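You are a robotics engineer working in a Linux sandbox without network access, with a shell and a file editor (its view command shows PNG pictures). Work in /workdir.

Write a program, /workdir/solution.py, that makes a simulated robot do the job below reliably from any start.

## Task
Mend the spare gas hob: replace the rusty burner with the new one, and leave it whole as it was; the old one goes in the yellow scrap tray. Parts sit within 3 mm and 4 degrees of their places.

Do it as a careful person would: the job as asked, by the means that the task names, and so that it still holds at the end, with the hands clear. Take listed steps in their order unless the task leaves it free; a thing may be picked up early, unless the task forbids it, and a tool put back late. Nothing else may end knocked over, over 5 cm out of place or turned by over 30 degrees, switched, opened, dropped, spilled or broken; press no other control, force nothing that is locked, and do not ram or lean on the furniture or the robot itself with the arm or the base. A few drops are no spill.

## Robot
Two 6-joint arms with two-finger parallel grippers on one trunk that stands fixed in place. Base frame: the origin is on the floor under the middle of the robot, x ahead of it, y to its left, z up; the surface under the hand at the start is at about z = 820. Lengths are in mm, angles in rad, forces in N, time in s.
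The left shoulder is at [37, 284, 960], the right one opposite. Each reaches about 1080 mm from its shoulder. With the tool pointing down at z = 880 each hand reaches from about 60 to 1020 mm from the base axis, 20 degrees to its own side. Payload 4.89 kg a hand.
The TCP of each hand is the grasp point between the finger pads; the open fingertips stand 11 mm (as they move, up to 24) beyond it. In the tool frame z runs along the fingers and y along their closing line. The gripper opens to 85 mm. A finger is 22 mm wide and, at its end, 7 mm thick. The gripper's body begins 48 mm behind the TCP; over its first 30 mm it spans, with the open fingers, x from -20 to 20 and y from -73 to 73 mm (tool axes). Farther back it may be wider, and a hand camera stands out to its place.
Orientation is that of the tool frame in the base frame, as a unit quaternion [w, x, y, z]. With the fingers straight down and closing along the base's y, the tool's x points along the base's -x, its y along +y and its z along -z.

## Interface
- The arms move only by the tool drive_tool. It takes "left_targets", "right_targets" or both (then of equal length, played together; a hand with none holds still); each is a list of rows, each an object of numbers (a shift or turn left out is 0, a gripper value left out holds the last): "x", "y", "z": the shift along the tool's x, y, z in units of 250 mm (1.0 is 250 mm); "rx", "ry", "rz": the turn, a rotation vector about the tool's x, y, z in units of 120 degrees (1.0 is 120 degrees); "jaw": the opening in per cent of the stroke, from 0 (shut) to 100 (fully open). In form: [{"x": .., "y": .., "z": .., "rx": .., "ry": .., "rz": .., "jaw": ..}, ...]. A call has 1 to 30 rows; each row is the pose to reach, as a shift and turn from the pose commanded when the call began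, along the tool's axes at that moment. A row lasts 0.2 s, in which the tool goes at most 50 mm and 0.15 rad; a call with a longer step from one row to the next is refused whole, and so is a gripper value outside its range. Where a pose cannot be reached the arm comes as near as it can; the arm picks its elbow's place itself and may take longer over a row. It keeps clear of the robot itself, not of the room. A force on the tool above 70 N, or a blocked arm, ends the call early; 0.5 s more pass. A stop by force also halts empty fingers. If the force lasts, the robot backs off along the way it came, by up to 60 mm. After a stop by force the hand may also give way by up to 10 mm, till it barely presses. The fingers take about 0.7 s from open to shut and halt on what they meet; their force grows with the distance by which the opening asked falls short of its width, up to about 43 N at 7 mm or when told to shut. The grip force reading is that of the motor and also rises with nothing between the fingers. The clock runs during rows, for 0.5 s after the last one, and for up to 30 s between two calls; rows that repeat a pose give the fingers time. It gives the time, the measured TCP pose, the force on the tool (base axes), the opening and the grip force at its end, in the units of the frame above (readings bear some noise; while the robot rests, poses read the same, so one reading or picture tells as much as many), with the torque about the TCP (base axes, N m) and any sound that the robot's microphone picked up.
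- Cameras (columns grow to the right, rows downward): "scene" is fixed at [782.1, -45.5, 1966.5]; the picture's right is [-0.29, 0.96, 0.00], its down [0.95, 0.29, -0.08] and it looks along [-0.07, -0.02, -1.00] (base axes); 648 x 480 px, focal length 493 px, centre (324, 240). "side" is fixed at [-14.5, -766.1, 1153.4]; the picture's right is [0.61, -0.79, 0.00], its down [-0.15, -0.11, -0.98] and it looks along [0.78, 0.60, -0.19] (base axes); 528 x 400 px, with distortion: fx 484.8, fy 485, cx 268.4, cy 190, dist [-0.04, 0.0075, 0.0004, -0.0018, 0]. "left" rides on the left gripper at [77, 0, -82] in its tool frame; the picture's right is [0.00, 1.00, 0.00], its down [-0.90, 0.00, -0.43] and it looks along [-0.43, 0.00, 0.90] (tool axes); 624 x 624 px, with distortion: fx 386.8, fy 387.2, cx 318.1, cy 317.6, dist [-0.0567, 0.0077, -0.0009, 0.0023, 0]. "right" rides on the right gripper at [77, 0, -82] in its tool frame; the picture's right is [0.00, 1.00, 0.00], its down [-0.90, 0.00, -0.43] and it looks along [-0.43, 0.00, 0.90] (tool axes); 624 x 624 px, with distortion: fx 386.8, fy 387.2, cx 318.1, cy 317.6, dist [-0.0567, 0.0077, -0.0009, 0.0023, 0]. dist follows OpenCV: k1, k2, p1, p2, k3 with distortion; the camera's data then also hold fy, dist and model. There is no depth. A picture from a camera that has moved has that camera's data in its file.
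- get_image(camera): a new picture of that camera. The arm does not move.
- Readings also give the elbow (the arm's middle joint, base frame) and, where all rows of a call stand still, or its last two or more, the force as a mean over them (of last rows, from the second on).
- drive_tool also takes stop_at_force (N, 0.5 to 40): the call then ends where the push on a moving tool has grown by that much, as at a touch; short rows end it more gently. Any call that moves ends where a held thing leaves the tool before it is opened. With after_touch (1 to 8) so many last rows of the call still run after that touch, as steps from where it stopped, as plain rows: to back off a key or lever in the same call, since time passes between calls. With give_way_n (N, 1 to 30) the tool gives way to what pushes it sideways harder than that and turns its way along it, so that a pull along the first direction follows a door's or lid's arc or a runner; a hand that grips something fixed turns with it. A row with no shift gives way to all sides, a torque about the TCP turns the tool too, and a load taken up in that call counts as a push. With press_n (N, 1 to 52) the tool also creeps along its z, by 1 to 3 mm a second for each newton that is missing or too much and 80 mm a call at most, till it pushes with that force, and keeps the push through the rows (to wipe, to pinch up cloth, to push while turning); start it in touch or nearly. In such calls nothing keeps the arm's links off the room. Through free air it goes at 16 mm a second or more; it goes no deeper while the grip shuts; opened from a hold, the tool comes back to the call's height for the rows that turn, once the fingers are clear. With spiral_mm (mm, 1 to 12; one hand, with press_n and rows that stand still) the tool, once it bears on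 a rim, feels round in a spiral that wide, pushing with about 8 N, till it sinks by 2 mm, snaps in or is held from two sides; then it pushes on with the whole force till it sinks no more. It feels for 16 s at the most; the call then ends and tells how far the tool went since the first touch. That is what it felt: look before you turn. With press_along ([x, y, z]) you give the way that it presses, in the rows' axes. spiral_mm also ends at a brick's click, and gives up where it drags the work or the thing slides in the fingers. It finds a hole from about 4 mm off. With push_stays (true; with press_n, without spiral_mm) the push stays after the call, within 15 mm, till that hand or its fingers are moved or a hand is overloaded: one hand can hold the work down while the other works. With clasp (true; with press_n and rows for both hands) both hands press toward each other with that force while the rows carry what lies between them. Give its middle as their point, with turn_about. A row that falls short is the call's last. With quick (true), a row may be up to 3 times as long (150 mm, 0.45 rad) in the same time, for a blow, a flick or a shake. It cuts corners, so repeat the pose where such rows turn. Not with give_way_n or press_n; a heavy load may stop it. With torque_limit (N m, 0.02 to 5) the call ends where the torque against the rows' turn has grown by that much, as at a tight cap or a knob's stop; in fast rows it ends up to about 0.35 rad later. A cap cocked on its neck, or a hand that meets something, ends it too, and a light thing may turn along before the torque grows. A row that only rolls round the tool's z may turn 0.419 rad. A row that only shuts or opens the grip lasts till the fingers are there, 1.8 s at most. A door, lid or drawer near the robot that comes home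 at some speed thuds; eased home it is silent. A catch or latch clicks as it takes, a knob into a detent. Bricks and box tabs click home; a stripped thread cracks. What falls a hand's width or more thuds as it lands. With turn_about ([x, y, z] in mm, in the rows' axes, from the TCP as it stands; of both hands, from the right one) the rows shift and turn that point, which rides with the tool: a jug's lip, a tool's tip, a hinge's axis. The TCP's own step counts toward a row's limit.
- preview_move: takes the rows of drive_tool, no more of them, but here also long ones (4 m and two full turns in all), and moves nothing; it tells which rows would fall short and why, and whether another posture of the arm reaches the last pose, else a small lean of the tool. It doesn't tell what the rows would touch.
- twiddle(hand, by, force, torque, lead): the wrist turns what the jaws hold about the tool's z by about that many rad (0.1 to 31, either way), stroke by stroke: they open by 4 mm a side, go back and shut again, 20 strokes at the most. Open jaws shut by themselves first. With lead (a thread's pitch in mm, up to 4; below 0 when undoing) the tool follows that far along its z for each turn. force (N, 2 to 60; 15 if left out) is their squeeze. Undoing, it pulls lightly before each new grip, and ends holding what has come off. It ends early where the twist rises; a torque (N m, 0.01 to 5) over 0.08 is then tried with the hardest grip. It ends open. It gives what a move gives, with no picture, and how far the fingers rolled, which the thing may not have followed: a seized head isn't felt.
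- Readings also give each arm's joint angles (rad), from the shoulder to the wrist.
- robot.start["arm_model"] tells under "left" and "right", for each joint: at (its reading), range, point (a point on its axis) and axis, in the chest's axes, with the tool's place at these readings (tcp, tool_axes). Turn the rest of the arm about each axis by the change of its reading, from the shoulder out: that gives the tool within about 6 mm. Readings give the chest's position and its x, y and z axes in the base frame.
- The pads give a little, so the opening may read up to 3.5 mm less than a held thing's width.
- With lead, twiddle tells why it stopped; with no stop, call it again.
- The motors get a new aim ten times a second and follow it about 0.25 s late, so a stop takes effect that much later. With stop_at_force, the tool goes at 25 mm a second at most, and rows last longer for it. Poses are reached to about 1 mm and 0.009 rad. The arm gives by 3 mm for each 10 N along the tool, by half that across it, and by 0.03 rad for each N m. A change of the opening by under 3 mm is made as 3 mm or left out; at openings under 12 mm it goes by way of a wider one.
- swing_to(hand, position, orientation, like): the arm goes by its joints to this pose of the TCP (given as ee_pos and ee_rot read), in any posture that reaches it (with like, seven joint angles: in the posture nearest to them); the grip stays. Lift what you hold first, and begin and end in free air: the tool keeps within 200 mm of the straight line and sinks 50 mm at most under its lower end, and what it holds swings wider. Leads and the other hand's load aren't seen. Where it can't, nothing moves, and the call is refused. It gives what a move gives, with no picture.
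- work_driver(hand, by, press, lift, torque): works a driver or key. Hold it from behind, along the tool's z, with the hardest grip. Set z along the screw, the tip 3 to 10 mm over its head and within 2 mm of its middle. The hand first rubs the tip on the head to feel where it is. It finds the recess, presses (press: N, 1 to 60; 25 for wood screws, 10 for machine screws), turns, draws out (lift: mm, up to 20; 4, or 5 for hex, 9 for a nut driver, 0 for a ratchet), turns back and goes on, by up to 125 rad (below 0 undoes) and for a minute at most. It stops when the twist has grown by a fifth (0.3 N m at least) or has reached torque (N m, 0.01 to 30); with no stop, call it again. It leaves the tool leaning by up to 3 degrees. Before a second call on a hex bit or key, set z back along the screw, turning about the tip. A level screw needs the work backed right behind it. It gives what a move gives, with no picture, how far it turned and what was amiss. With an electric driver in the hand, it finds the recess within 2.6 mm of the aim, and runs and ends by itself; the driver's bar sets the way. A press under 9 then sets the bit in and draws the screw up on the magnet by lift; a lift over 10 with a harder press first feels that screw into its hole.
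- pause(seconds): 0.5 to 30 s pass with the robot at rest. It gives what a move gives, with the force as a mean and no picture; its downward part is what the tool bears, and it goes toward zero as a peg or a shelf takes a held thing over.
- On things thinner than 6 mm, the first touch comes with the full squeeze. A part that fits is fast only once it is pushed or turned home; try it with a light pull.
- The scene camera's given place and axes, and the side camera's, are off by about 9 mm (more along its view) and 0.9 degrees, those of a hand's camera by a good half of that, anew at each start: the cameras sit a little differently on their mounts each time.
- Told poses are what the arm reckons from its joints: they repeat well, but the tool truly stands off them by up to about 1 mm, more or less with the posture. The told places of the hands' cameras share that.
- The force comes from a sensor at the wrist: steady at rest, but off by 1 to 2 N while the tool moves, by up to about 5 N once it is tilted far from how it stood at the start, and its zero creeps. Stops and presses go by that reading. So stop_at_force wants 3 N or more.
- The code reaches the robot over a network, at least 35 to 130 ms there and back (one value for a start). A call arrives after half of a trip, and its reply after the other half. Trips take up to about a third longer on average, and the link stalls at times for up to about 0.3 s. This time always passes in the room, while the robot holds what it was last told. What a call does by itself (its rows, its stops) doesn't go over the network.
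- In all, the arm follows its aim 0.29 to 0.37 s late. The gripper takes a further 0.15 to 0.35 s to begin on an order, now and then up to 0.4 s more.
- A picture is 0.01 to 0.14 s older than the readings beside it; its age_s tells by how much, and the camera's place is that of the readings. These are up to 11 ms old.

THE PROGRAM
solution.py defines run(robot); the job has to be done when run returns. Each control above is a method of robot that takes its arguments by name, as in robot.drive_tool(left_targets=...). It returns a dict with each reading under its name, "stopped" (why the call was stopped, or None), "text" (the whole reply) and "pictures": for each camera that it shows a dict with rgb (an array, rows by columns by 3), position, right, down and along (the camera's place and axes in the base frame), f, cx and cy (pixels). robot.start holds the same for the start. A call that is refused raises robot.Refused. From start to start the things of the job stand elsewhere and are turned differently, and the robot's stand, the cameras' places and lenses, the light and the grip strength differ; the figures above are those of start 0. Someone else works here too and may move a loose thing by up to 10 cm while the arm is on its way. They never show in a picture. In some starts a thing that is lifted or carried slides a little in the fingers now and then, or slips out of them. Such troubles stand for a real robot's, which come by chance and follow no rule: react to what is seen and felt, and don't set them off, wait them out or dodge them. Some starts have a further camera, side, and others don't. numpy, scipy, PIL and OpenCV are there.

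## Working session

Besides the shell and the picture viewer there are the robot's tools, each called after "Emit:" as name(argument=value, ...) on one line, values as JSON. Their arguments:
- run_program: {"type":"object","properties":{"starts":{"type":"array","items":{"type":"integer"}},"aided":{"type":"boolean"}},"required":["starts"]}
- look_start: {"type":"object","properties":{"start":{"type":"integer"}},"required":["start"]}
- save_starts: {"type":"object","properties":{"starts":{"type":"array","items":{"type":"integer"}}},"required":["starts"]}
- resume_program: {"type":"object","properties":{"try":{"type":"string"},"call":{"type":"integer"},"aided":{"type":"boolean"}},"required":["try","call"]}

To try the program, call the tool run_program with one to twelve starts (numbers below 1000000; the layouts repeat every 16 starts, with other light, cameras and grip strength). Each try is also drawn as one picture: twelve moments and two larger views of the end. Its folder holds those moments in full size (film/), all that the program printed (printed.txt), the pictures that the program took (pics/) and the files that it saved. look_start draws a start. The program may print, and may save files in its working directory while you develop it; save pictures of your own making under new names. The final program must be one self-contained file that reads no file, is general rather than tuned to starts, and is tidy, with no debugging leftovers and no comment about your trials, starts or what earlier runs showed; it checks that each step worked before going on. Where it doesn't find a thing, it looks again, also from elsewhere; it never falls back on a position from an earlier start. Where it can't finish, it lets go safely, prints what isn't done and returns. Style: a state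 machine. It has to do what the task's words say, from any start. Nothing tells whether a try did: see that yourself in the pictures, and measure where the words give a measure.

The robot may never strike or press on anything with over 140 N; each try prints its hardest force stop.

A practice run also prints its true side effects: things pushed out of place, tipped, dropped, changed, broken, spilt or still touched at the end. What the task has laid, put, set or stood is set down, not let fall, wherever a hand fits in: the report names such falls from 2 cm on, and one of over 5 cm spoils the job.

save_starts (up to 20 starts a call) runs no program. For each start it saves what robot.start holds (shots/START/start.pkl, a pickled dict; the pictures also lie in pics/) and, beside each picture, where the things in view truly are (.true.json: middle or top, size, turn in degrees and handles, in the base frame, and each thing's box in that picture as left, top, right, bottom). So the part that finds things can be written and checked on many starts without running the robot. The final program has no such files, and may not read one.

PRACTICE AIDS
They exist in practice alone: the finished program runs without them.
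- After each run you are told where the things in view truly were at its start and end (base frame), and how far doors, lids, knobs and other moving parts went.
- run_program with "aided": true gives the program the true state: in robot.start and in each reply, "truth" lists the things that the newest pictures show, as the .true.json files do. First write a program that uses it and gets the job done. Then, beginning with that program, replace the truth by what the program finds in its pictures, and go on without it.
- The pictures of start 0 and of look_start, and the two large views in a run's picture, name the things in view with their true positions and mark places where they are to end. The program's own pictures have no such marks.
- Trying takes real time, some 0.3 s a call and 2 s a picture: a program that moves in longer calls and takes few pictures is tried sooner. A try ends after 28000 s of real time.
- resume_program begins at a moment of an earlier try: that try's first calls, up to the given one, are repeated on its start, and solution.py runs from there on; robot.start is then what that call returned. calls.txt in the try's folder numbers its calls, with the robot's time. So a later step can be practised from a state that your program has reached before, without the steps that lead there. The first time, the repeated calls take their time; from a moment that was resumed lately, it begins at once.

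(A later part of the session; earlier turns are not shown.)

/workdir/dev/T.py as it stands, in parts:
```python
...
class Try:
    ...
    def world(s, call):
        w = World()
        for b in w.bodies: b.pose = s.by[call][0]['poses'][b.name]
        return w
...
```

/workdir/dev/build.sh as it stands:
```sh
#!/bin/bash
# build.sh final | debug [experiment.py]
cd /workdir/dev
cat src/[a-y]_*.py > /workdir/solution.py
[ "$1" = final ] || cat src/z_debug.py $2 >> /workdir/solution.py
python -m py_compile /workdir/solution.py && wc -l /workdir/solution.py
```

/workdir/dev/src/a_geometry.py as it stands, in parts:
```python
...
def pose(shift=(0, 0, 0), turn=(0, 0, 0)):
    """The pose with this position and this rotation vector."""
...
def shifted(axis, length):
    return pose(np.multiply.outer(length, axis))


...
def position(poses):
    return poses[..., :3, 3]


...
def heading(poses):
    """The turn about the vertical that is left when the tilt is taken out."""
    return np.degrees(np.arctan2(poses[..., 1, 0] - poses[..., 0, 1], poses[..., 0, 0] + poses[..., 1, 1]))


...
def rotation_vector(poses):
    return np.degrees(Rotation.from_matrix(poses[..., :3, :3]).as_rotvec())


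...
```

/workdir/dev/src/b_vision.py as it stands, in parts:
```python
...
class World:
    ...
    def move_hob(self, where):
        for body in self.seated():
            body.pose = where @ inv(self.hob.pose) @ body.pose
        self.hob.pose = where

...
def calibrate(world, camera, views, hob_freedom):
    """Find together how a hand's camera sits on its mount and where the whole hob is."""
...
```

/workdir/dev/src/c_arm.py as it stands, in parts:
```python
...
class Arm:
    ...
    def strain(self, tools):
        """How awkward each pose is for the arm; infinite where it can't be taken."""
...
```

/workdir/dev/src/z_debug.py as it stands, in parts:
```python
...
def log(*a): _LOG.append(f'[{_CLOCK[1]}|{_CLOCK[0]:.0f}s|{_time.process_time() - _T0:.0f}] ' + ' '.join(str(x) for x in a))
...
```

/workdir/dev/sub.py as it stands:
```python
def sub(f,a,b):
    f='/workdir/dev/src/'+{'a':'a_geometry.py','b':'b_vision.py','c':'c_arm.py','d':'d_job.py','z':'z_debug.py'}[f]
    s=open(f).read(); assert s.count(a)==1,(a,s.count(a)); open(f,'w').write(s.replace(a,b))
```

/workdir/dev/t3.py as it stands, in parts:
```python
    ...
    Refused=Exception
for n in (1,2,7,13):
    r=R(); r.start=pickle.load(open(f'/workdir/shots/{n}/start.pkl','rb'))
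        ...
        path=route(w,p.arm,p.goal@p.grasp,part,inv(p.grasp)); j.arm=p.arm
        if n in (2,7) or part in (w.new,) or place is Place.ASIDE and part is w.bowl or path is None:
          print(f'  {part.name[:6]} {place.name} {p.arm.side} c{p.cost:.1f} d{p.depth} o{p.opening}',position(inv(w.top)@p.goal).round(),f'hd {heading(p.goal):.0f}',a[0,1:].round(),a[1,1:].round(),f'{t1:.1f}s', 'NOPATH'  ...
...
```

```bash
cd /workdir/dev; cat > p2.py <<'EOF'
from sub import sub
sub('b', '''    unknowns = np.zeros(12)
    for bodies, reaches in''', '''    unknowns = np.concatenate([position(camera.mount), rotation_vector(camera.mount), np.zeros(6)])
    for bodies, reaches in''')
sub('d', '''        for arm, freedom in ((self.right, (15, 15, 1.5, 0.15, 0.15, 3)), (self.left, (0.7, 0.7, 0.4, 0.1, 0.1, 0.2))):
''', '''        for arm in (self.right, self.left):
''')
sub('d', '''            calibrate(world, arm.camera, views, np.array(freedom))
''', '''                calibrate(world, arm.camera, views, (15, 15, 1.5, 0.15, 0.15, 3))
                world.stand_hob_level()
            calibrate(world, arm.camera, views, (0.7, 0.7, 0.02, 0.01, 0.01, 0.2))
''')
sub('d', '''                world.move_hob(pose(position(world.hob.pose), heading(world.hob.pose) * Z))
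''', '')
sub('b', '''    def others(self, skip=()):
''', '''    def stand_hob_level(self):
        """Pictures tell heights poorly, so one that nearly agrees with the worktop's is drawn toward that."""
        error = self.table - self.NOMINAL_TABLE
        drop = error - np.clip(error, -0.6, 0.6) if abs(error) < 4 else 0
        self.move_hob(pose(position(self.hob.pose) - drop * Z, heading(self.hob.pose) * Z))

    def others(self, skip=()):
''')
EOF
python p2.py; ./build.sh debug; cat t4.py | head -30; python t4.py 2>&1 | tail -40
```

```text
1640 /workdir/solution.py
from T import *
class R: 
    Refused=Exception
def setup(n):
    r=R(); r.start=pickle.load(open(f'/workdir/shots/{n}/start.pkl','rb'))
    j=Job(r); w=j.world; setworld(w,n)
    if w.tray.pose is None: w.tray.pose=w.top@pose((-110,-310,-74.6+15))
    if w.leaflet.pose is None: w.leaflet.pose=w.top@pose((70,-390,-74.6+132.5))
    return j,w
if __name__=='__main__':
    j,w=setup(7)
    for part in (w.support,w.cap):
        p=j.best_plan(part,Place.ASIDE); part.pose=p.goal; print(position(inv(w.top)@p.goal))
    sp=j.spots(w.bowl,Place.ASIDE); print([(position(inv(w.top)@s),c) for s,c in sp])
    print([(b.name,position(inv(w.top)@b.pose)) for b in w.others()])
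    j,w=setup(2)
    for arm in (j.right,j.left):
      for z in (935,995,1050):
        for lean in (0,5,10,15):
            t=pose((901,-150,z))@turned(Y,-lean)@DOWN
            angles, joint = arm.posture(t[None]); print(arm.side,z,lean,angles.round(), np.sqrt(np.maximum(((joint - arm.base) ** 2).sum(-1) - arm.OFFSET ** 2, 0)))
    print(arm.base)
[-138.   -509.54  -54.1 ]
[-94.    95.15   8.2 ]
[(array([-102.  ,  -88.85,   12.5 ]), np.float64(4.929284799960308)), (array([ 86.  , 251.15, -62.1 ]), np.float64(15.570735390439046)), (array([ 54.  , 319.15, -62.1 ]), np.float64(17.554420157272546)), (array([-150.  ,  347.15,  -62.1 ]), np.float64(17.787683453974985))]
[('gas hob', array([  0. ,   0. , -37.3])), ('scrap tray', array([-110. , -310. ,  -59.6])), ('leaflet', array([  82. , -385. ,   58.4])), ('rusty burner', array([  0. ,   0. , -14.4])), ('new burner', array([-65. , 218. , -40.6])), ('drip bowl', array([0. , 0. , 0.5])), ('flame cap', array([-94.  ,  95.15,   8.2 ])), ('pan support', array([-138.  , -509.54,  -54.1 ]))]
right 935 0 [[ 9.  0. -0. -9.]] [802.87]
right 935 5 [[ 9.  5. -1. -9.]] [781.1]
right 935 10 [[10. 10. -2. -9.]] [759.8]
right 935 15 [[10. 15. -3. -9.]] [739.17]
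right 995 0 [[ 9.  0. -0. -9.]] [821.13]
right 995 5 [[ 9.  5. -1. -9.]] [799.15]
right 995 10 [[10. 10. -2. -9.]] [777.48]
right 995 15 [[10. 15. -3. -9.]] [756.3]
right 1050 0 [[ 9.  0. -0. -9.]] [841.29]
right 1050 5 [[ 9.  5. -1. -9.]] [819.22]
right 1050 10 [[10. 10. -2. -9.]] [797.31]
right 1050 15 [[10. 15. -3. -9.]] [775.75]
left 935 0 [[-27.   0.   0.  27.]] [932.7]
left 935 5 [[-27.   4.   2.  27.]] [913.92]
left 935 10 [[-28.   9.   5.  27.]] [895.61]
left 935 15 [[-28.  13.   7.  27.]] [877.96]
left 995 0 [[-27.   0.   0.  27.]] [948.47]
left 995 5 [[-27.   4.   2.  27.]] [929.44]
left 995 10 [[-28.   9.   5.  27.]] [910.76]
left 995 15 [[-28.  13.   7.  27.]] [892.6]
left 1050 0 [[-27.   0.   0.  27.]] [965.98]
left 1050 5 [[-27.   4.   2.  27.]] [946.8]
left 1050 10 [[-28.   9.   5.  27.]] [927.85]
left 1050 15 [[-28.  13.   7.  27.]] [909.29]
[ 60.1 420.1 959.9]
```

```bash
cd /workdir/dev; sed -i 's/for n in (1,2,7,13):/for n in range(16):/; s/if n in (2,7) or part in (w.new,) or place is Place.ASIDE and part is w.bowl or path is None:/if part is w.bowl or path is None:/' t3.py; timeout 550 python t3.py 2>&1 | cut -c1-150
```

```text
== 0 [801. -50.] new [ 84.  298.  -46.6]
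  drip b ASIDE right c4.4 d2.8 o25 [-98.  97.  12.] hd 0 [ 0. -0. -1.] [  0.  -0. -10.] 1.8s (15, 25, 0.2)
  drip b SEAT left c4.7 d4.7 o25 [0. 0. 0.] hd 0 [ 0. -0. -9.] [ 0. -0. -4.] 1.9s (15, 25, 0.2)
== 1 [ 801. -150.] new [-161.   206.   -46.6]
  drip b ASIDE right c9.2 d2.8 o25 [-102.  -90.   12.] hd 0 [0. 0. 6.] [ 0.  0. 11.] 1.8s (15, 25, 0.2)
  drip b SEAT right c4.3 d2.8 o25 [0. 0. 0.] hd 0 [0. 0. 3.] [ 0. -0. -4.] 1.8s (15, 25, 0.2)
== 2 [ 901. -150.] new [-160.   202.   -46.6]
  drip b ASIDE right c9.5 d2.8 o25 [-102.  -88.   12.] hd 0 [ 0. -0. -4.] [0. 0. 3.] 0.8s (15, 25, 0.2)
  new bu SEAT right c1.6 d17 o75 [  0.   0. -14.] hd 135 [ 0.  0. 34.] [0. 0. 6.] 1.0s NOPATH
  drip b SEAT right c4.5 d2.8 o25 [0. 0. 0.] hd 0 [0. 0. 3.] [ 0. -0. -4.] 1.0s (15, 25, 0.2)
== 3 [801. -50.] new [-28.  233.  -40.6]
  drip b ASIDE right c7.1 d2.8 o25 [-102.   92.   12.] hd 0 [ 0. -0. -1.] [  0.  -0. -10.] 1.6s (15, 25, 0.2)
  drip b SEAT left c4.7 d4.7 o25 [0. 0. 0.] hd 0 [ 0. -0. -9.] [ 0. -0. -4.] 2.0s (15, 25, 0.2)
== 4 [801. -50.] new [-11.  223.  -46.6]
  drip b ASIDE right c6.5 d2.8 o25 [-102.   91.   12.] hd 0 [ 0. -0. -1.] [  0.  -0. -10.] 1.7s (15, 25, 0.2)
  drip b SEAT left c4.7 d4.7 o25 [0. 0. 0.] hd 0 [ 0. -0. -9.] [ 0. -0. -4.] 2.0s (15, 25, 0.2)
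== 5 [ 851. -150.] new [-72.  345.  -40.6]
  drip b ASIDE right c8.0 d2.8 o25 [-98.  92.  12.] hd 0 [ 0. -0. -4.] [  0.  -0. -12.] 1.2s (15, 25, 0.2)
  drip b SEAT right c4.3 d2.8 o25 [0. 0. 0.] hd 0 [ 0. -0. -1.] [0. 0. 7.] 2.0s (15, 25, 0.2)
== 6 [801. -50.] new [ 67.  235.  -46.6]
  drip b ASIDE right c4.4 d2.8 o25 [-98.  96.  12.] hd 0 [ 0. -0. -1.] [  0.  -0. -10.] 1.7s (15, 25, 0.2)
  drip b SEAT left c4.7 d4.7 o25 [0. 0. 0.] hd 0 [ 0. -0. -9.] [ 0. -0. -4.] 1.9s (15, 25, 0.2)
== 7 [801. -50.] new [-65.  218.  -40.6]
  drip b ASIDE right c9.2 d2.8 o25 [-102.  -91.   12.] hd 0 [ 0. -0. -1.] [0. 0. 3.] 1.4s (15, 25, 0.2)
  drip b SEAT right c4.4 d2.8 o25 [0. 0. 0.] hd 0 [0. 0. 3.] [ 0. -0. -1.] 1.6s (15, 25, 0.2)
== 8 [801. -50.] new [-16.  225.  -46.6]
  drip b ASIDE right c6.7 d2.8 o25 [-102.   92.   12.] hd 0 [ 0. -0. -1.] [  0.  -0. -10.] 1.6s (15, 25, 0.2)
  drip b SEAT left c4.7 d4.7 o25 [0. 0. 0.] hd 0 [ 0. -0. -9.] [ 0. -0. -4.] 1.9s (15, 25, 0.2)
== 9 [ 851. -100.] new [-57.  277.  -40.6]
  drip b ASIDE right c8.3 d2.8 o25 [-98.  94.  12.] hd 0 [0. 0. 4.] [ 0. -0. -5.] 1.3s (15, 25, 0.2)
  drip b SEAT right c4.5 d2.8 o25 [0. 0. 0.] hd 0 [ 0. -0. -5.] [0. 0. 4.] 1.7s (15, 25, 0.2)
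== 10 [801. -50.] new [  6.  230.  -46.6]
  drip b ASIDE right c5.9 d2.8 o25 [-102.   96.   12.] hd 0 [ 0. -0. -1.] [  0.  -0. -10.] 1.6s (16, 25, 0.3)
  drip b SEAT left c4.7 d4.7 o25 [0. 0. 0.] hd 0 [ 0. -0. -9.] [ 0. -0. -4.] 1.9s (16, 25, 0.3)
== 11 [801. -50.] new [ 28.  250.  -46.6]
  drip b ASIDE right c5.3 d2.8 o25 [-102.   94.   12.] hd 0 [ 0. -0. -1.] [  0.  -0. -10.] 1.6s (15, 25, 0.2)
  drip b SEAT left c4.7 d4.7 o25 [0. 0. 0.] hd 0 [ 0. -0. -9.] [ 0. -0. -4.] 1.9s (15, 25, 0.2)
== 12 [ 801. -150.] new [120.  232.  -46.6]
  drip b ASIDE right c4.3 d2.8 o25 [-98.  95.  12.] hd 0 [ 0. -0. -4.] [  0.  -0. -13.] 1.7s (15, 25, 0.2)
  drip b SEAT left c5.3 d2.8 o25 [0. 0. 0.] hd 45 [ 0. -0. -2.] [ 0.  0. 48.] 1.9s (18, 25, 0.2)
== 13 [801. -50.] new [  6.  200.  -40.6]
  drip b ASIDE right c6.0 d2.8 o25 [-102.   87.   12.] hd 0 [ 0. -0. -1.] [ 0. -0. -9.] 1.5s (15, 25, 0.2)
  drip b SEAT left c4.7 d4.7 o25 [0. 0. 0.] hd 0 [ 0. -0. -9.] [ 0. -0. -4.] 2.0s (15, 25, 0.2)
== 14 [801. -50.] new [ 54.  265.  -46.6]
  drip b ASIDE right c4.7 d2.8 o25 [-102.   97.   12.] hd 0 [ 0. -0. -1.] [  0.  -0. -10.] 1.7s (16, 25, 0.3)
  drip b SEAT left c4.7 d4.7 o25 [0. 0. 0.] hd 0 [ 0. -0. -9.] [ 0. -0. -4.] 2.0s (16, 25, 0.3)
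== 15 [ 851. -100.] new [ 63.  287.  -46.6]
  drip b ASIDE right c5.0 d2.8 o25 [-98.  96.  12.] hd 0 [0. 0. 4.] [ 0. -0. -5.] 1.3s (15, 25, 0.2)
  drip b SEAT left c5.9 d2.8 o25 [0. 0. 0.] hd 68 [ 0. -0. -7.] [ 0.  0. 68.] 1.7s (26, 25, 0.3)
```

```bash
cd /workdir/dev; python - <<'EOF'
from sub import sub
sub('a','(4.7, 2.8, 1.5)','(4.4, 2.8, 1.5)')
sub('c','0.5 * arm.strain(shifted(Z, 50) @ tools[fit])','0.5 * arm.strain(shifted(Z, 75) @ tools[fit])')
EOF
./build.sh debug; sed -i 's/for n in range(16):/for n in (0,1,2,5,9,15):/; s/if part is w.bowl or path is None:/if n==2 or part is w.bowl or path is None:/' t3.py; timeout 550 python t3.py 2>&1 | cut -c1-150
```

```text
1640 /workdir/solution.py
== 0 [801. -50.] new [ 84.  298.  -46.6]
  drip b ASIDE right c4.1 d2.8 o25 [-98.  97.  12.] hd 0 [ 0. -0. -1.] [  0.  -0. -10.] 1.5s (15, 25, 0.2)
  drip b SEAT left c4.4 d4.4 o25 [0. 0. 0.] hd 22 [ 0. -0. -9.] [ 0.  0. 18.] 1.7s (13, 25, 0.2)
== 1 [ 801. -150.] new [-161.   206.   -46.6]
  drip b ASIDE right c8.9 d2.8 o25 [-102.  -90.   12.] hd 0 [0. 0. 6.] [ 0.  0. 11.] 1.5s (15, 25, 0.2)
  drip b SEAT right c4.0 d2.8 o25 [0. 0. 0.] hd 0 [0. 0. 3.] [ 0. -0. -4.] 1.6s (15, 25, 0.2)
== 2 [ 901. -150.] new [-160.   202.   -46.6]
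  pan su ASIDE right c2.1 d17 o64 [-138. -512.  -54.] hd 0 [  0.  -0. -51.] [  0.  -0. -10.] 0.3s (59, 40, 1.3)
  flame  ASIDE right c9.5 d2.2 o71 [-102.   84.    8.] hd 0 [5. 1. 6.] [ 5. -0. -1.] 2.6s (15, 23, 0.1)
  drip b ASIDE right c9.2 d4.4 o25 [-102.  -88.   12.] hd 22 [  0.  -0. -27.] [0. 0. 3.] 0.7s (13, 25, 0.2)
  rusty  TRAY right c1.1 d17 o75 [-110. -310.  -42.] hd -30 [5. 1. 6.] [ 5. -0. -1.] 0.1s (34, 38, 1.6)
  new bu SEAT right c1.8 d17 o75 [  0.   0. -14.] hd -150 [  4.  -3. -42.] [5. 1. 6.] 1.0s (29, 14, 1.1)
  drip b SEAT right c4.4 d4.4 o25 [0. 0. 0.] hd 0 [0. 0. 3.] [  0.  -0. -27.] 1.1s (13, 25, 0.2)
  flame  SEAT right c6.0 d2.2 o71 [ 0.  0. 17.] hd 0 [ 5. -0. -1.] [5. 1. 6.] 4.6s (15, 23, 0.1)
  pan su SEAT right c2.0 d17 o64 [ 0.  0. 20.] hd 0 [  0.  -0. -10.] [  0.  -0. -51.] 0.1s (59, 40, 1.4)
== 5 [ 851. -150.] new [-72.  345.  -40.6]
  drip b ASIDE right c7.7 d2.8 o25 [-98.  92.  12.] hd 0 [ 0. -0. -4.] [  0.  -0. -11.] 1.1s (15, 25, 0.2)
  drip b SEAT right c4.1 d4.4 o25 [0. 0. 0.] hd 0 [ 0. -0. -1.] [0. 0. 7.] 1.9s (15, 25, 0.2)
== 9 [ 851. -100.] new [-57.  277.  -40.6]
  drip b ASIDE right c8.0 d4.4 o25 [-98.  91.  12.] hd 0 [0. 0. 4.] [ 0. -0. -5.] 1.2s (15, 25, 0.2)
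  drip b SEAT right c4.2 d4.4 o25 [0. 0. 0.] hd -23 [0. 0. 7.] [ 0. -0. -7.] 1.6s (13, 25, 0.2)
== 15 [ 851. -100.] new [ 63.  287.  -46.6]
  drip b ASIDE right c4.8 d4.4 o25 [-98.  96.  12.] hd 0 [0. 0. 4.] [ 0. -0. -5.] 1.2s (15, 25, 0.2)
  drip b SEAT right c4.2 d4.4 o25 [0. 0. 0.] hd -23 [0. 0. 7.] [ 0. -0. -7.] 1.6s (14, 25, 0.2)
```

```bash
cd /workdir/dev; python - <<'EOF'
from sub import sub
sub('c','grip.cost + 7 * (1 - depth','grip.cost + 10 * (1 - depth')
EOF
./build.sh debug; sed -i 's/for n in (0,1,2,5,9,15):/for n in (0,2):/; s/if n==2 or part/if 1 or part/' t3.py; timeout 550 python t3.py 2>&1 | cut -c1-150
```

```text
1640 /workdir/solution.py
== 0 [801. -50.] new [ 84.  298.  -46.6]
  pan su ASIDE right c1.8 d17 o64 [-138. -511.  -54.] hd 0 [ 0.  0. 23.] [ 0.  0. 68.] 0.3s (56, 40, 1.2)
  flame  ASIDE right c5.5 d3 o71 [-98. -91.   8.] hd 0 [ 0. -0. -2.] [0. 0. 3.] 1.9s (15, 23, 0.1)
  drip b ASIDE right c4.3 d4.4 o25 [-98.  97.  12.] hd 0 [ 0.  0. 11.] [0. 0. 2.] 1.4s (15, 25, 0.2)
  rusty  TRAY right c0.7 d17 o75 [-110. -310.  -42.] hd 0 [  0.  -0. -32.] [ 0. -0. -8.] 0.1s (35, 13, 1.0)
  new bu SEAT left c1.0 d17 o75 [  0.   0. -14.] hd -165 [ 5. -0. -1.] [5. 1. 9.] 0.7s (34, 15, 1.1)
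  drip b SEAT left c4.4 d4.4 o25 [0. 0. 0.] hd 22 [ 0. -0. -9.] [ 0.  0. 18.] 1.5s (13, 25, 0.2)
  flame  SEAT right c5.3 d3 o71 [ 0.  0. 17.] hd 0 [0. 0. 3.] [ 0. -0. -2.] 2.2s (15, 23, 0.1)
  pan su SEAT right c1.1 d17 o72 [ 0.  0. 20.] hd 0 [  0.  -0. -13.] [  0.  -0. -60.] 0.0s (56, 40, 1.4)
== 2 [ 901. -150.] new [-160.   202.   -46.6]
  pan su ASIDE right c2.1 d17 o64 [-138. -512.  -54.] hd 0 [  0.  -0. -51.] [  0.  -0. -10.] 0.3s (59, 41, 1.3)
  flame  ASIDE right c11.4 d2.2 o71 [-102.   84.    8.] hd 0 [5. 1. 6.] [ 5. -0. -1.] 2.8s (15, 23, 0.1)
  drip b ASIDE right c9.2 d4.4 o25 [-102.  -88.   12.] hd 22 [  0.  -0. -27.] [0. 0. 3.] 0.6s (13, 25, 0.2)
  rusty  TRAY right c1.1 d17 o75 [-110. -310.  -42.] hd -30 [5. 1. 6.] [ 5. -0. -1.] 0.0s (34, 38, 1.4)
  new bu SEAT right c1.8 d17 o75 [  0.   0. -14.] hd -150 [  4.  -3. -42.] [5. 1. 6.] 0.8s (29, 14, 0.9)
  drip b SEAT right c4.4 d4.4 o25 [0. 0. 0.] hd 0 [0. 0. 3.] [  0.  -0. -27.] 0.9s (13, 25, 0.2)
  flame  SEAT right c7.9 d2.2 o71 [ 0.  0. 17.] hd 0 [ 5. -0. -1.] [5. 1. 6.] 4.5s (15, 23, 0.1)
  pan su SEAT right c2.0 d17 o64 [ 0.  0. 20.] hd 0 [  0.  -0. -10.] [  0.  -0. -51.] 0.1s (59, 41, 1.3)
```

Emit:
run_program(starts=[0,6,7,13,17,18], aided=true)

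```text
start 0: the program ran to its end; ended at 561 s after 335 calls; force stops 0; side effects: none; picture: runs/018_start0/film.png
truly, at the start (base frame, mm): new burner middle [885.0, 248.0, 848.0], turned 116.0 degrees; drip bowl middle [801.0, -50.0, 895.0], turned -90.0 degrees; flame cap middle [801.0, -50.0, 911.0], turned -90.0 degrees; pan support middle [801.0, -50.0, 915.0], turned -90.0 degrees; rusty burner middle [801.0, -50.0, 880.0], turned -90.0 degrees; yellow scrap tray top [691.0, -360.0, 824.0], turned -90.0 degrees; wooden block middle [676.0, 260.0, 832.0], turned -90.0 degrees; scrap tray middle [691.0, -360.0, 835.0], turned -90.0 degrees; spare hob knob middle [652.0, -120.0, 860.0], turned to 0.0 degrees (shut 0.0, open 90.0); gas hob leaflet middle [882.0, -424.0, 953.0], turned -92.0 degrees
truly, at the end (base frame, mm): new burner middle [800.0, -50.0, 880.0], turned 99.0 degrees; drip bowl middle [802.0, -50.0, 895.0], turned -67.0 degrees; flame cap middle [801.0, -50.0, 911.0], turned -87.0 degrees; pan support middle [801.0, -50.0, 915.0], turned -90.0 degrees; rusty burner middle [690.0, -360.0, 852.0], turned -90.0 degrees; yellow scrap tray top [691.0, -360.0, 824.0], turned -90.0 degrees; scrap tray middle [691.0, -360.0, 835.0], turned -90.0 degrees; wooden block middle [676.0, 260.0, 832.0], turned -90.0 degrees; spare hob knob middle [652.0, -120.0, 860.0], turned to 0.0 degrees (shut 0.0, open 90.0)
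truly, parts that move: spare hob knob turns from 0 (shut) to 90 (open) degrees: 0 at the start, 0 to 0 on the way, 0 at the end; top left dish cupboard drawer slides from 0 (shut) to 308 (open) mm: 0 at the start, 0 to 0 on the way, 0 at the end; top right dish cupboard drawer slides from 0 (shut) to 308 (open) mm: 0 at the start, 0 to 0 on the way, 0 at the end; right dish cupboard door turns from 0 (shut) to 108 (open) degrees: 0 at the start, 0 to 0 on the way, 0 at the end
[335] The hob is whole again with the new burner, and the rusty one is in the scrap tray.
moves 8 cpu 61

start 6: the program ran to its end; ended at 595 s after 362 calls; force stops 0; side effects: none; picture: runs/018_start6/film.png
truly, at the start (base frame, mm): new burner middle [868.0, 185.0, 848.0], turned -127.0 degrees; drip bowl middle [801.0, -50.0, 895.0], turned -90.0 degrees; flame cap middle [801.0, -50.0, 911.0], turned -90.0 degrees; pan support middle [801.0, -50.0, 915.0], turned -90.0 degrees; rusty burner middle [801.0, -50.0, 880.0], turned -90.0 degrees; yellow scrap tray top [691.0, -360.0, 824.0], turned -90.0 degrees; wooden block middle [676.0, 260.0, 832.0], turned -90.0 degrees; spare hob knob middle [652.0, -120.0, 860.0], turned to 0.0 degrees (shut 0.0, open 90.0); spare gas hob middle [801.0, -50.0, 857.0], turned -90.0 degrees; scrap tray middle [691.0, -360.0, 835.0], turned -90.0 degrees
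truly, at the end (base frame, mm): new burner middle [801.0, -50.0, 880.0], turned -144.0 degrees; drip bowl middle [801.0, -50.0, 895.0], turned -63.0 degrees; flame cap middle [800.0, -50.0, 911.0], turned -87.0 degrees; pan support middle [800.0, -50.0, 915.0], turned -89.0 degrees; rusty burner middle [691.0, -360.0, 852.0], turned -91.0 degrees; yellow scrap tray top [691.0, -360.0, 824.0], turned -90.0 degrees; scrap tray middle [691.0, -360.0, 835.0], turned -90.0 degrees; wooden block middle [676.0, 260.0, 832.0], turned -90.0 degrees; spare hob knob middle [652.0, -120.0, 860.0], turned to 0.0 degrees (shut 0.0, open 90.0)
truly, parts that move: spare hob knob turns from 0 (shut) to 90 (open) degrees: 0 at the start, 0 to 0 on the way, 0 at the end; top left dish cupboard drawer slides from 0 (shut) to 308 (open) mm: 0 at the start, 0 to 0 on the way, 0 at the end; top right dish cupboard drawer slides from 0 (shut) to 308 (open) mm: 0 at the start, 0 to 0 on the way, 0 at the end; right dish cupboard door turns from 0 (shut) to 108 (open) degrees: 0 at the start, 0 to 0 on the way, 0 at the end
[222] carry: stopped in row 3 (left hand): the held thing left the tool; the commanded pose is now the measured one
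[362] The hob is whole again with the new burner, and the rusty one is in the scrap tray.
moves 9 cpu 64

start 7: the program ran to its end; ended at 649 s after 393 calls; force stops 0; side effects: none; picture: runs/018_start7/film.png
truly, at the start (base frame, mm): new burner middle [736.0, 168.0, 854.0], turned -94.0 degrees; drip bowl middle [801.0, -50.0, 895.0], turned -90.0 degrees; flame cap middle [801.0, -50.0, 911.0], turned -90.0 degrees; pan support middle [801.0, -50.0, 915.0], turned -90.0 degrees; rusty burner middle [801.0, -50.0, 880.0], turned -90.0 degrees; yellow scrap tray top [691.0, -360.0, 824.0], turned -90.0 degrees; scrap tray middle [691.0, -360.0, 835.0], turned -90.0 degrees; spare hob knob middle [652.0, -120.0, 860.0], turned to 0.0 degrees (shut 0.0, open 90.0); gas hob leaflet middle [883.0, -435.0, 953.0], turned -88.0 degrees
truly, at the end (base frame, mm): new burner middle [802.0, -50.0, 880.0], turned -66.0 degrees; drip bowl middle [801.0, -51.0, 895.0], turned -67.0 degrees; flame cap middle [801.0, -50.0, 911.0], turned -103.0 degrees; pan support middle [802.0, -50.0, 915.0], turned -89.0 degrees; rusty burner middle [690.0, -360.0, 852.0], turned -100.0 degrees; yellow scrap tray top [691.0, -360.0, 824.0], turned -90.0 degrees; scrap tray middle [691.0, -360.0, 835.0], turned -90.0 degrees; spare hob knob middle [652.0, -120.0, 860.0], turned to 0.0 degrees (shut 0.0, open 90.0)
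truly, parts that move: spare hob knob turns from 0 (shut) to 90 (open) degrees: 0 at the start, 0 to 0 on the way, 0 at the end; top left dish cupboard drawer slides from 0 (shut) to 308 (open) mm: 0 at the start, 0 to 0 on the way, 0 at the end; top right dish cupboard drawer slides from 0 (shut) to 308 (open) mm: 0 at the start, 0 to 0 on the way, 0 at the end; right dish cupboard door turns from 0 (shut) to 108 (open) degrees: 0 at the start, 0 to 0 on the way, 0 at the end
[93] carry: stopped in row 12 (right hand): the held thing left the tool; the commanded pose is now the measured on
[112] approach: the drip bowl isn't where it was
[124] approach: the drip bowl isn't where it was
[393] The hob is whole again with the new burner, and the rusty one is in the scrap tray.
moves 9 cpu 67

start 13: the program ran to its end; ended at 265 s after 156 calls; force stops 0; side effects: none; picture: runs/018_start13/film.png
truly, at the start (base frame, mm): new burner middle [807.0, 150.0, 854.0], turned -86.0 degrees; drip bowl middle [801.0, -50.0, 895.0], turned -90.0 degrees; flame cap middle [801.0, -50.0, 911.0], turned -90.0 degrees; pan support middle [801.0, -50.0, 915.0], turned -90.0 degrees; rusty burner middle [801.0, -50.0, 880.0], turned -90.0 degrees; yellow scrap tray top [691.0, -360.0, 824.0], turned -90.0 degrees; spare hob knob middle [652.0, -120.0, 860.0], turned to 0.0 degrees (shut 0.0, open 90.0); scrap tray middle [691.0, -360.0, 835.0], turned -90.0 degrees; wooden block middle [807.0, 150.0, 832.0], turned -86.0 degrees; spare gas hob middle [801.0, -50.0, 857.0], turned -90.0 degrees
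truly, at the end (base frame, mm): new burner middle [807.0, 150.0, 854.0], turned -86.0 degrees; drip bowl middle [753.0, 9.0, 916.0], turned -101.0 degrees; flame cap middle [702.0, -142.0, 903.0], turned -90.0 degrees; pan support middle [665.0, -560.0, 840.0], turned -90.0 degrees; rusty burner middle [801.0, -50.0, 880.0], turned -90.0 degrees; yellow scrap tray top [691.0, -360.0, 824.0], turned -90.0 degrees; spare gas hob middle [801.0, -50.0, 857.0], turned -90.0 degrees; spare hob knob middle [652.0, -120.0, 860.0], turned to 0.0 degrees (shut 0.0, open 90.0); wooden block middle [807.0, 150.0, 832.0], turned -86.0 degrees; scrap tray middle [691.0, -360.0, 835.0], turned -90.0 degrees; top left dish cupboard drawer middle [721.0, 35.0, 647.0], slid to 0.0 (shut 0.0, open 308.0); gas hob leaflet middle [880.0, -470.0, 953.0], turned -90.0 degrees; top right dish cupboard drawer middle [721.0, -335.0, 647.0], slid to 0.0 (shut 0.0, open 308.0)
truly, parts that move: spare hob knob turns from 0 (shut) to 90 (open) degrees: 0 at the start, 0 to 0 on the way, 0 at the end; top left dish cupboard drawer slides from 0 (shut) to 308 (open) mm: 0 at the start, 0 to 0 on the way, 0 at the end; top right dish cupboard drawer slides from 0 (shut) to 308 (open) mm: 0 at the start, 0 to 0 on the way, 0 at the end
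[120] carry: stopped in row 9 (right hand): the held thing left the tool; the commanded pose is now the measured one
Traceback (most recent call last):
  File "solution.py", line 1637, in run
    else: job.run()
          ~~~~~~~^^
  File "solution.py", line 1131, in run
    state = getattr(self, state.name.lower())()
  File "solution.py", line 1604, in new
    r = old(self, *a, **k); after(self, r, *a, **k); return r
                            ~~~~~^^^^^^^^^^^^^^^^^^
  File "solution.py", line 1627, in <lambda>
    _wrap(Job, 'grasp', lambda s, r: log('  grasped w', s.arm.width, position(s.held @ s.plan.grasp)))
                                                                              ~~~~~~~^~~~~~~~~~~~~~
ValueError: matmul: Input operand 0 does not have enough dimensions (has 0, gufunc core with signature (n?,k),(k,m?)->(n?,m?) requires 1)

moves 3 cpu 30

start 17: the program ran to its end; ended at 542 s after 319 calls; force stops 0; side effects: none; picture: runs/018_start17/film.png
truly, at the start (base frame, mm): new burner middle [640.0, 56.0, 848.0], turned 2.0 degrees; drip bowl middle [801.0, -150.0, 895.0], turned -90.0 degrees; flame cap middle [801.0, -150.0, 911.0], turned -90.0 degrees; pan support middle [801.0, -150.0, 915.0], turned -90.0 degrees; rusty burner middle [801.0, -150.0, 880.0], turned -90.0 degrees; yellow scrap tray top [691.0, -460.0, 824.0], turned -90.0 degrees; scrap tray middle [691.0, -460.0, 835.0], turned -90.0 degrees; gas hob leaflet middle [888.0, -562.0, 953.0], turned -87.0 degrees; wooden block middle [676.0, 160.0, 832.0], turned -90.0 degrees; spare hob knob middle [652.0, -220.0, 860.0], turned to 0.0 degrees (shut 0.0, open 90.0)
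truly, at the end (base frame, mm): new burner middle [801.0, -150.0, 880.0], turned -41.0 degrees; drip bowl middle [801.0, -150.0, 895.0], turned -91.0 degrees; flame cap middle [801.0, -150.0, 911.0], turned -90.0 degrees; pan support middle [801.0, -150.0, 915.0], turned -90.0 degrees; rusty burner middle [690.0, -460.0, 852.0], turned -120.0 degrees; yellow scrap tray top [691.0, -460.0, 824.0], turned -90.0 degrees; spare hob knob middle [652.0, -220.0, 860.0], turned to 0.0 degrees (shut 0.0, open 90.0); scrap tray middle [691.0, -460.0, 835.0], turned -90.0 degrees; wooden block middle [676.0, 160.0, 832.0], turned -90.0 degrees
truly, parts that move: spare hob knob turns from 0 (shut) to 90 (open) degrees: 0 at the start, 0 to 0 on the way, 0 at the end; top left dish cupboard drawer slides from 0 (shut) to 308 (open) mm: 0 at the start, 0 to 0 on the way, 0 at the end; top right dish cupboard drawer slides from 0 (shut) to 308 (open) mm: 0 at the start, 0 to 0 on the way, 0 at the end; right dish cupboard door turns from 0 (shut) to 108 (open) degrees: 0 at the start, 0 to 0 on the way, 0 at the end
[319] The hob is whole again with the new burner, and the rusty one is in the scrap tray.
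moves 8 cpu 65

start 18: the program ran to its end; ended at 554 s after 320 calls; force stops 0; side effects: none; picture: runs/018_start18/film.png
truly, at the start (base frame, mm): new burner middle [741.0, 52.0, 848.0], turned 89.0 degrees; drip bowl middle [901.0, -150.0, 895.0], turned -90.0 degrees; flame cap middle [901.0, -150.0, 911.0], turned -90.0 degrees; pan support middle [901.0, -150.0, 915.0], turned -90.0 degrees; rusty burner middle [901.0, -150.0, 880.0], turned -90.0 degrees; yellow scrap tray top [791.0, -460.0, 824.0], turned -90.0 degrees; spare hob knob middle [752.0, -220.0, 860.0], turned to 0.0 degrees (shut 0.0, open 90.0); scrap tray middle [791.0, -460.0, 835.0], turned -90.0 degrees; wooden block middle [776.0, 160.0, 832.0], turned -90.0 degrees
truly, at the end (base frame, mm): new burner middle [901.0, -150.0, 880.0], turned 46.0 degrees; drip bowl middle [901.0, -150.0, 895.0], turned -92.0 degrees; flame cap middle [901.0, -150.0, 911.0], turned -91.0 degrees; pan support middle [902.0, -151.0, 915.0], turned -90.0 degrees; rusty burner middle [791.0, -460.0, 852.0], turned -120.0 degrees; yellow scrap tray top [791.0, -460.0, 824.0], turned -90.0 degrees; spare hob knob middle [752.0, -220.0, 860.0], turned to 0.0 degrees (shut 0.0, open 90.0)
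truly, parts that move: spare hob knob turns from 0 (shut) to 90 (open) degrees: 0 at the start, 0 to 0 on the way, 0 at the end; top left dish cupboard drawer slides from 0 (shut) to 308 (open) mm: 0 at the start, 0 to 0 on the way, 0 at the end; top right dish cupboard drawer slides from 0 (shut) to 308 (open) mm: 0 at the start, 0 to 0 on the way, 0 at the end; right dish cupboard door turns from 0 (shut) to 108 (open) degrees: 0 at the start, 0 to 0 on the way, 0 at the end
[320] The hob is whole again with the new burner, and the rusty one is in the scrap tray.
moves 8 cpu 56
```

```bash
cd /workdir/dev; python - <<'EOF'
from sub import sub
sub('c',' / (25 if shape.period else 100)',' / 25')
sub('z',"log('  grasped w', s.arm.width, position(s.held @ s.plan.grasp))","log('  grasped w', s.arm.width, None if s.held is None else position(s.held @ s.plan.grasp))")
EOF
python sm.py 018; grep -h -A8 "TASK drip" ../runs/018*/log.txt | grep grasped | cut -c1-80
```

```text
== 018_start0 pan>Ar flame>Ar drip>Ar rusty>Tr new>Sl drip>Sl flame>Sr pan>Sr
[286|482s|50] load pan suppo [ 731.8 -212.6 943.3] tilt 0.6 hd -0.3 | err [ 0.8 -0.6 0.3] ttilt 1 tyaw 0.0 slid [-0.1 1.5 4.5] [-0.4 -0.6 0.2] w 54.7 0.56
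[289|486s|51] load pan suppo [ 777.9 -103.7 954.3] tilt 0.3 hd 0.2 | err [ 0.9 -0.7 0.3] ttilt 1 tyaw 0.0 slid [-0. 1.3 4.4] [-0.3 -0.6 0.1] w 54.7 0.46
[292|490s|51] load pan suppo [802.3 -51.2 944. ] tilt 0.3 hd -0.3 | err [ 1.3 -0.2 -0. ] ttilt 1 tyaw 0.0 slid [-0.1 1.5 4.5] [-0.5 -0.5 0.2] w 54.7 0.51
[303|509s|52] fit pan suppo n1 v[300, 303] 0.54 [802.1 -50.6 915.4] tilt 0.3
== 018_start13 pan>Ar flame>Ar drip>Ar drip>Ar
[42|68s|11] fit new burne n1 v[39, 42] 0.33 [811.7 150.5 838.7] tilt 7.2
[104|175s|22] fit flame cap n1 v[101, 104] 0.51 [ 701.9 -142.3 904.2] tilt 17.0
[104|175s|23] located flame cap [ 702.5 -142. 906.5] tilt 10.1 hd 0.3 | err [0.5 0. 3.5] ttilt 0 tyaw 0.0
[120|201s|25] >> carry: stopped in row 9 (right hand): the held thing left the tool; the commanded pose is now the measured one
[128|213s|26] fit drip bowl n1 v[125, 128] 0.15 [731.9 18.1 910.7] tilt 2.1
[128|213s|26] located drip bowl [747.2 6.6 915.5] tilt 7.1 hd -0.3 | err [ 1.2 -0.4 0.5] ttilt 7 tyaw -7.0
[146|249s|30] hover drip bowl [747.8 6.9 915.4] tilt 7.3 hd -0.3 | err [ 1.8 -0.1 0.4] ttilt 7 tyaw -7.0
[156|265s|30] Traceback (most recent call last):
ValueError: matmul: Input operand 0 does not have enough dimensions (has 0, gufunc core with signature (n?,k),(k,m?)->(n?,m?) requires 1)
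== 018_start17 pan>Ar flame>Ar drip>Ar rusty>Tr new>Sr drip>Sr flame>Sr pan>Sr
[267|457s|55] hover pan suppo [ 659. -662.1 840.5] tilt 0.2 hd 1.0 | err [-0. 2.9 0.5] ttilt 0 tyaw 0.0
== 018_start18 pan>Ar flame>Ar drip>Ar rusty>Tr new>Sr drip>Sr flame>Sr pan>Sr
== 018_start6 pan>Ar flame>Ar drip>Ar rusty>Tr new>Sl drip>Sl drip>Sl flame>Sr pan>Sr
[122|200s|25] load drip bowl [703. 45.5 911.6] tilt 3.4 hd -0.2 | err [-1. 0.5 -0.4] ttilt 4 tyaw 1.0 slid [1.6 2.2 2.5] [ 5.6 -0.2 -0. ] w 4.4 0.55
[221|364s|38] load drip bowl [703. 45.2 913.2] tilt 3.0 hd -0.5 | err [-0. -0.8 0.2] ttilt 3 tyaw 2.0 slid [-1.4 -1.8 -0.3] [-3.1 -0. -0. ] w 4.4 0.67
[222|366s|38] >> carry: stopped in row 3 (left hand): the held thing left the tool; the commanded pose is now the measured one
[245|400s|41] load drip bowl [705.6 45.3 911.4] tilt 3.4 hd -0.3 | err [-0.4 -0.7 0.4] ttilt 3 tyaw 4.0 slid [-2. -2. -0.2] [-3.2 0.2 0. ] w 4.0 0.67
[330|542s|54] fit pan suppo n1 v[327, 330] 0.54 [799.1 -50.6 915.4] tilt 0.2
[344|565s|59] fit pan suppo n1 v[341, 344] 0.53 [799.1 -50.5 915.1] tilt 0.2
== 018_start7 pan>Ar flame>Ar drip>Ar drip>Ar drip>Ar flame>Ar rusty>Tr new>Sl drip>Sl flame>Sr pan>Sr
[93|158s|20] >> carry: stopped in row 12 (right hand): the held thing left the tool; the commanded pose is now the measured one
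[102|172s|21] fit flame cap n1 v[99, 102] 0.50 [709.1 36.1 903.3] tilt 7.5
[112|188s|24] >> approach: the drip bowl isn't where it was
[124|207s|26] >> approach: the drip bowl isn't where it was
[187|302s|32] fit flame cap n1 v[184, 187] 0.53 [706.2 43.9 905.2] tilt 6.7
[223|364s|38] track gas hob [798.3 -50.1 857.9] tilt 0.1 hd 0.6 | err [-2.7 -0.1 0.9] ttilt 0 tyaw 0.0 0.64
[115|193s|23]   grasped w 4.0 [ 0.2  0.  -0.2]
[220|369s|39]   grasped w 4.0 [0.7 0.  0.4]
[115|193s|24]   grasped w 3.9 [-0.2  0.  -0. ]
[115|196s|27]   grasped w 3.9 [-0.2  0.  -0.1]
[220|374s|43]   grasped w 3.9 [-0.2  0.  -0.3]
[117|203s|23]   grasped w 4.0 [-0.1  0.   0.2]
[219|380s|37]   grasped w 4.0 [ 0.1  0.  -0.1]
[115|191s|24]   grasped w 4.0 [0.2 0.  0.2]
[218|361s|37]   grasped w 4.0 [ 0.   0.  -0.5]
[242|397s|41]   grasped w 3.6 [ 0.3  0.  -0.3]
[142|236s|29]   grasped w 3.9 [ 0.3  0.  -0.2]
[270|445s|45]   grasped w 3.9 [-0.1  0.   0.5]
```

```bash
cd /workdir/dev; awk -F'[][|]' '$2>=93 && $2<=140' ../runs/018_start7/log.txt | sed 's/  */ /g' | cut -c1-170; echo; awk -F'[][|]' '$2>=100 && $2<=106' ../runs/018_start13/log.txt | sed 's/  */ /g' | cut -c1-170; cat T.py
```

```text
[93|158s|20] >> carry: stopped in row 12 (right hand): the held thing left the tool; the commanded pose is now the measured one
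[102|172s|21] track gas hob [800.8 -50. 858.1] tilt 0.1 hd 0.2 | err [-0.2 0. 1.1] ttilt 0 tyaw 0.0 0.62
[102|172s|21] fit flame cap n1 v[99, 102] 0.50 [709.1 36.1 903.3] tilt 7.5
[102|172s|21] fit flame cap n9728 v[99, 102] 0.61 [709. 36.4 904.9] tilt 0.3
[102|172s|21] located flame cap [709.2 36.4 904.6] tilt 0.0 hd 0.2 | err [-0.8 -0.6 1.6] ttilt 0 tyaw 1.0
[108|181s|22] track gas hob [800.9 -50.2 858. ] tilt 0.1 hd 0.3 | err [-0.1 -0.2 1. ] ttilt 0 tyaw 0.0 0.81
[108|181s|22] fit drip bowl n1 v[105, 108] 0.78 [801. -50.2 896.2] tilt 0.1
[108|181s|22] located drip bowl [800.9 -50.2 896.2] tilt 0.0 hd 0.3 | err [-0.1 -0.2 1.2] ttilt 0 tyaw 0.0
[108|181s|24] TASK drip bowl -> ASIDE right cost 9.0 depth 4.4 open 25 goal [-102. -90.1 12.5] tilt 0 hd 0 [23. -0. 0. -0.] [19. 0. 0. 3.]
[112|188s|24] track gas hob [801.2 -50.4 857.3] tilt 0.1 hd 0.1 | err [ 0.2 -0.4 0.3] ttilt 0 tyaw 0.0 0.62
[112|188s|24] fit drip bowl n1 v[112] 0.22 [803.7 -47.9 895.1] tilt 0.1
[112|188s|24] >> approach: the drip bowl isn't where it was
[120|200s|24] track gas hob [800.6 -50.2 857.3] tilt 0.1 hd 0.2 | err [-0.4 -0.2 0.3] ttilt 0 tyaw 0.0 0.82
[120|200s|24] fit drip bowl n1 v[117, 120] 0.76 [800.7 -50.3 896.1] tilt 0.2
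[120|200s|25] located drip bowl [800.7 -50.3 896. ] tilt 0.1 hd 0.2 | err [-0.3 -0.3 1. ] ttilt 0 tyaw 0.0
[120|200s|26] TASK drip bowl -> ASIDE right cost 9.0 depth 4.4 open 25 goal [-102. -90.1 12.5] tilt 0 hd 0 [23. -0. 0. -0.] [19. 0. 0. 3.]
[124|207s|26] track gas hob [801.3 -50.3 857.4] tilt 0.1 hd 0.1 | err [ 0.3 -0.3 0.4] ttilt 0 tyaw 0.0 0.64
[124|207s|26] fit drip bowl n1 v[124] 0.23 [803.5 -48.1 895.3] tilt 0.2
[124|207s|26] >> approach: the drip bowl isn't where it was
[132|219s|27] track gas hob [800.8 -50.3 857.4] tilt 0.1 hd 0.3 | err [-0.2 -0.3 0.4] ttilt 0 tyaw 0.0 0.77
[132|219s|27] fit drip bowl n1 v[129, 132] 0.73 [800.9 -50.4 896.1] tilt 0.3
[132|219s|27] located drip bowl [800.9 -50.3 896. ] tilt 0.1 hd 0.3 | err [-0.1 -0.3 1. ] ttilt 0 tyaw 0.0
[132|219s|28] TASK drip bowl -> ASIDE right cost 9.0 depth 4.4 open 25 goal [-102. -90.1 12.5] tilt 0 hd 0 [23. -0. 0. -0.] [19. 0. 0. 3.]
[136|226s|28] track gas hob [801.3 -50.4 857.3] tilt 0.1 hd 0.2 | err [ 0.3 -0.4 0.3] ttilt 0 tyaw 0.0 0.64
[136|226s|29] fit drip bowl n1 v[136] 0.57 [801.3 -50.4 895.9] tilt 0.1
[136|226s|29] hover drip bowl [801.3 -50.4 895.9] tilt 0.1 hd 0.2 | err [ 0.3 -0.4 0.9] ttilt 0 tyaw 0.0
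[139|231s|29] feel False [ 0.2 0.1 -0.5]

[104|175s|22] track gas hob [801.8 -50.4 857.7] tilt 0.0 hd -0.3 | err [ 0.8 -0.4 0.7] ttilt 0 tyaw 0.0 0.67
[104|175s|22] fit flame cap n1 v[101, 104] 0.51 [ 701.9 -142.3 904.2] tilt 17.0
[104|175s|23] fit flame cap n9728 v[101, 104] 0.57 [ 702.5 -142. 906.5] tilt 10.1
[104|175s|23] located flame cap [ 702.5 -142. 906.5] tilt 10.1 hd 0.3 | err [0.5 0. 3.5] ttilt 0 tyaw 0.0
[104|175s|24] TASK drip bowl -> ASIDE right cost 5.8 depth 4.4 open 25 goal [-102. 88.1 12.5] tilt 0 hd -0 [11. 0. 0. 11.] [20. 0. 0. 3.]
"""dev helpers: load the sources as one module, load saved pictures, draw overlays"""
import glob, json, os, pickle, sys, time
_src = ''.join(open(f).read() for f in sorted(glob.glob('/workdir/dev/src/[a-y]_*.py')))
exec(compile(_src, 'ALL', 'exec'))
from PIL import Image
np.set_printoptions(precision=2, suppress=True, linewidth=200)
def loadpic(path):
    c = json.load(open(path.replace('.png', '.json'))); c['rgb'] = np.array(Image.open(path).convert('RGB')); return c
def toolof(c):
    ax = np.array([c[k] for k in ('right', 'down', 'along')], float).T
    Rc = Rotation.from_matrix(ax).as_matrix(); a = math.atan2(0.43, 0.903)
    M = np.array([[0, 1, 0], [-math.cos(a), 0, -math.sin(a)], [-math.sin(a), 0, math.cos(a)]]).T
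    T = np.eye(4); T[:3, :3] = Rc @ M.T; T[:3, 3] = np.array(c['position']) - T[:3, :3] @ [77, 0, -82]; return T
def loadview(path, cam, width=85):
    c = loadpic(path)
    return View(cam, c) if 'scene' in path or 'side' in path else View(cam, c, toolof(c), width)
def overlay(world, view, bodies=None, up=2, crop=None, poses=None):
    im = cv2.resize(view.rgb, None, fx=up, fy=up, interpolation=cv2.INTER_CUBIC)
    m = cv2.resize(view.unmasked(), None, fx=up, fy=up); cs, _ = cv2.findContours((m > .5).astype(np.uint8), cv2.RETR_LIST, cv2.CHAIN_APPROX_NONE)
    cv2.drawContours(im, cs, -1, (255, 0, 255), 1)
    for i, b in enumerate(bodies or world.others()):
        P = b.pose if poses is None else poses[i]
        e = world.edges_in_sight(b, P, view)
        if len(e) == 0: continue
        at, n = view.project_edges(inv(view.pose) @ P, e); o, w = view.nearest_edges(at, n, 2.5)
        for p, oo, ww in zip(at, o, w):
            cv2.circle(im, tuple(int(round(x)) for x in ((p + .5) * up - .5) * 16), 16 + 4 * up, (0, 255, 0) if ww > .4 and abs(oo) < 1.3 else (0, 160, 255), -1, cv2.LINE_AA, 4)
    if crop is not None:
        c = view.pixels(apply(inv(view.pose), np.array([crop[0]], float)))[0] * up; r = crop[1] * view.focal[0] / norm(np.array(crop[0]) - position(view.pose)) * up
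        im = cv2.getRectSubPix(im, (int(2 * r), int(2 * r)), (float(c[0]), float(c[1])))
    return im if view.tool is None else im[::-1, ::-1]
def sheet(ims, out, cols=3, size=600):
    rows = (len(ims) + cols - 1) // cols; W = np.zeros((rows * size, min(cols, len(ims)) * size, 3), np.uint8)
    for i, im in enumerate(ims):
        if im.ndim == 2: im = np.dstack([np.clip(im * 255, 0, 255).astype(np.uint8)] * 3)
        k = size / max(im.shape[:2]); im = cv2.resize(np.ascontiguousarray(im), (int(im.shape[1] * k), int(im.shape[0] * k)), interpolation=cv2.INTER_AREA)
        W[i // cols * size:i // cols * size + im.shape[0], i % cols * size:i % cols * size + im.shape[1]] = im
    Image.fromarray(W).save(out)
def truths(n):
    out = {}
    for f in glob.glob(f'/workdir/shots/{n}/pics/*.true.json'):
        for t in json.load(open(f))['things']: out[t['name']] = t
    return out
def setworld(w, n):
    t = truths(n); H = np.array(t['drip bowl']['centre']); H[2] = 894.6
    w.hob.pose = pose(H + Z * w.hob.shape.seat)
    for b in (w.old, w.bowl, w.cap, w.support): b.pose = pose(H + Z * b.shape.seat)
    for b, k in ((w.new, 'new burner'), (w.tray, 'scrap tray'), (w.block, 'wooden block'), (w.leaflet, 'gas hob leaflet')):
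        b.pose = pose(t[k]['centre'], (0, 0, t[k]['yaw'] + 90)) if k in t else None
class Try:
    """a debug try: views by call number, with the beliefs of that moment"""
    def __init__(s, name):
        s.dir = glob.glob(f'/workdir/runs/{name}*')[0]; s.dump = pickle.load(open(s.dir + '/dump.pkl', 'rb'))
        files = sorted(glob.glob(s.dir + '/pics/*.png'), key=lambda f: int(os.path.basename(f).split('_')[0]))
        files = [f for f in files if not os.path.basename(f).startswith('000_')][-len(s.dump):]
        s.by = {d['call']: (d, f) for d, f in zip(s.dump, files)}; s.cams = {}
        assert all(d['cam'] in os.path.basename(f) for d, f in s.by.values())
    def view(s, call):
        d, f = s.by[call]; later = [e for e in s.dump if e['cam'] == d['cam']][-1]
        cam = s.cams.setdefault(d['cam'], Camera(d['cam'], later['mount'], later['cast']))
        v = View(cam, loadpic(f), d['tool'], d['width']); v.call = call; return v
    def world(s, call):
        w = World()
        for b in w.bodies: b.pose = s.by[call][0]['poses'][b.name]
        return w
    def truth(s, call): return s.by[call][0]['truth']
```

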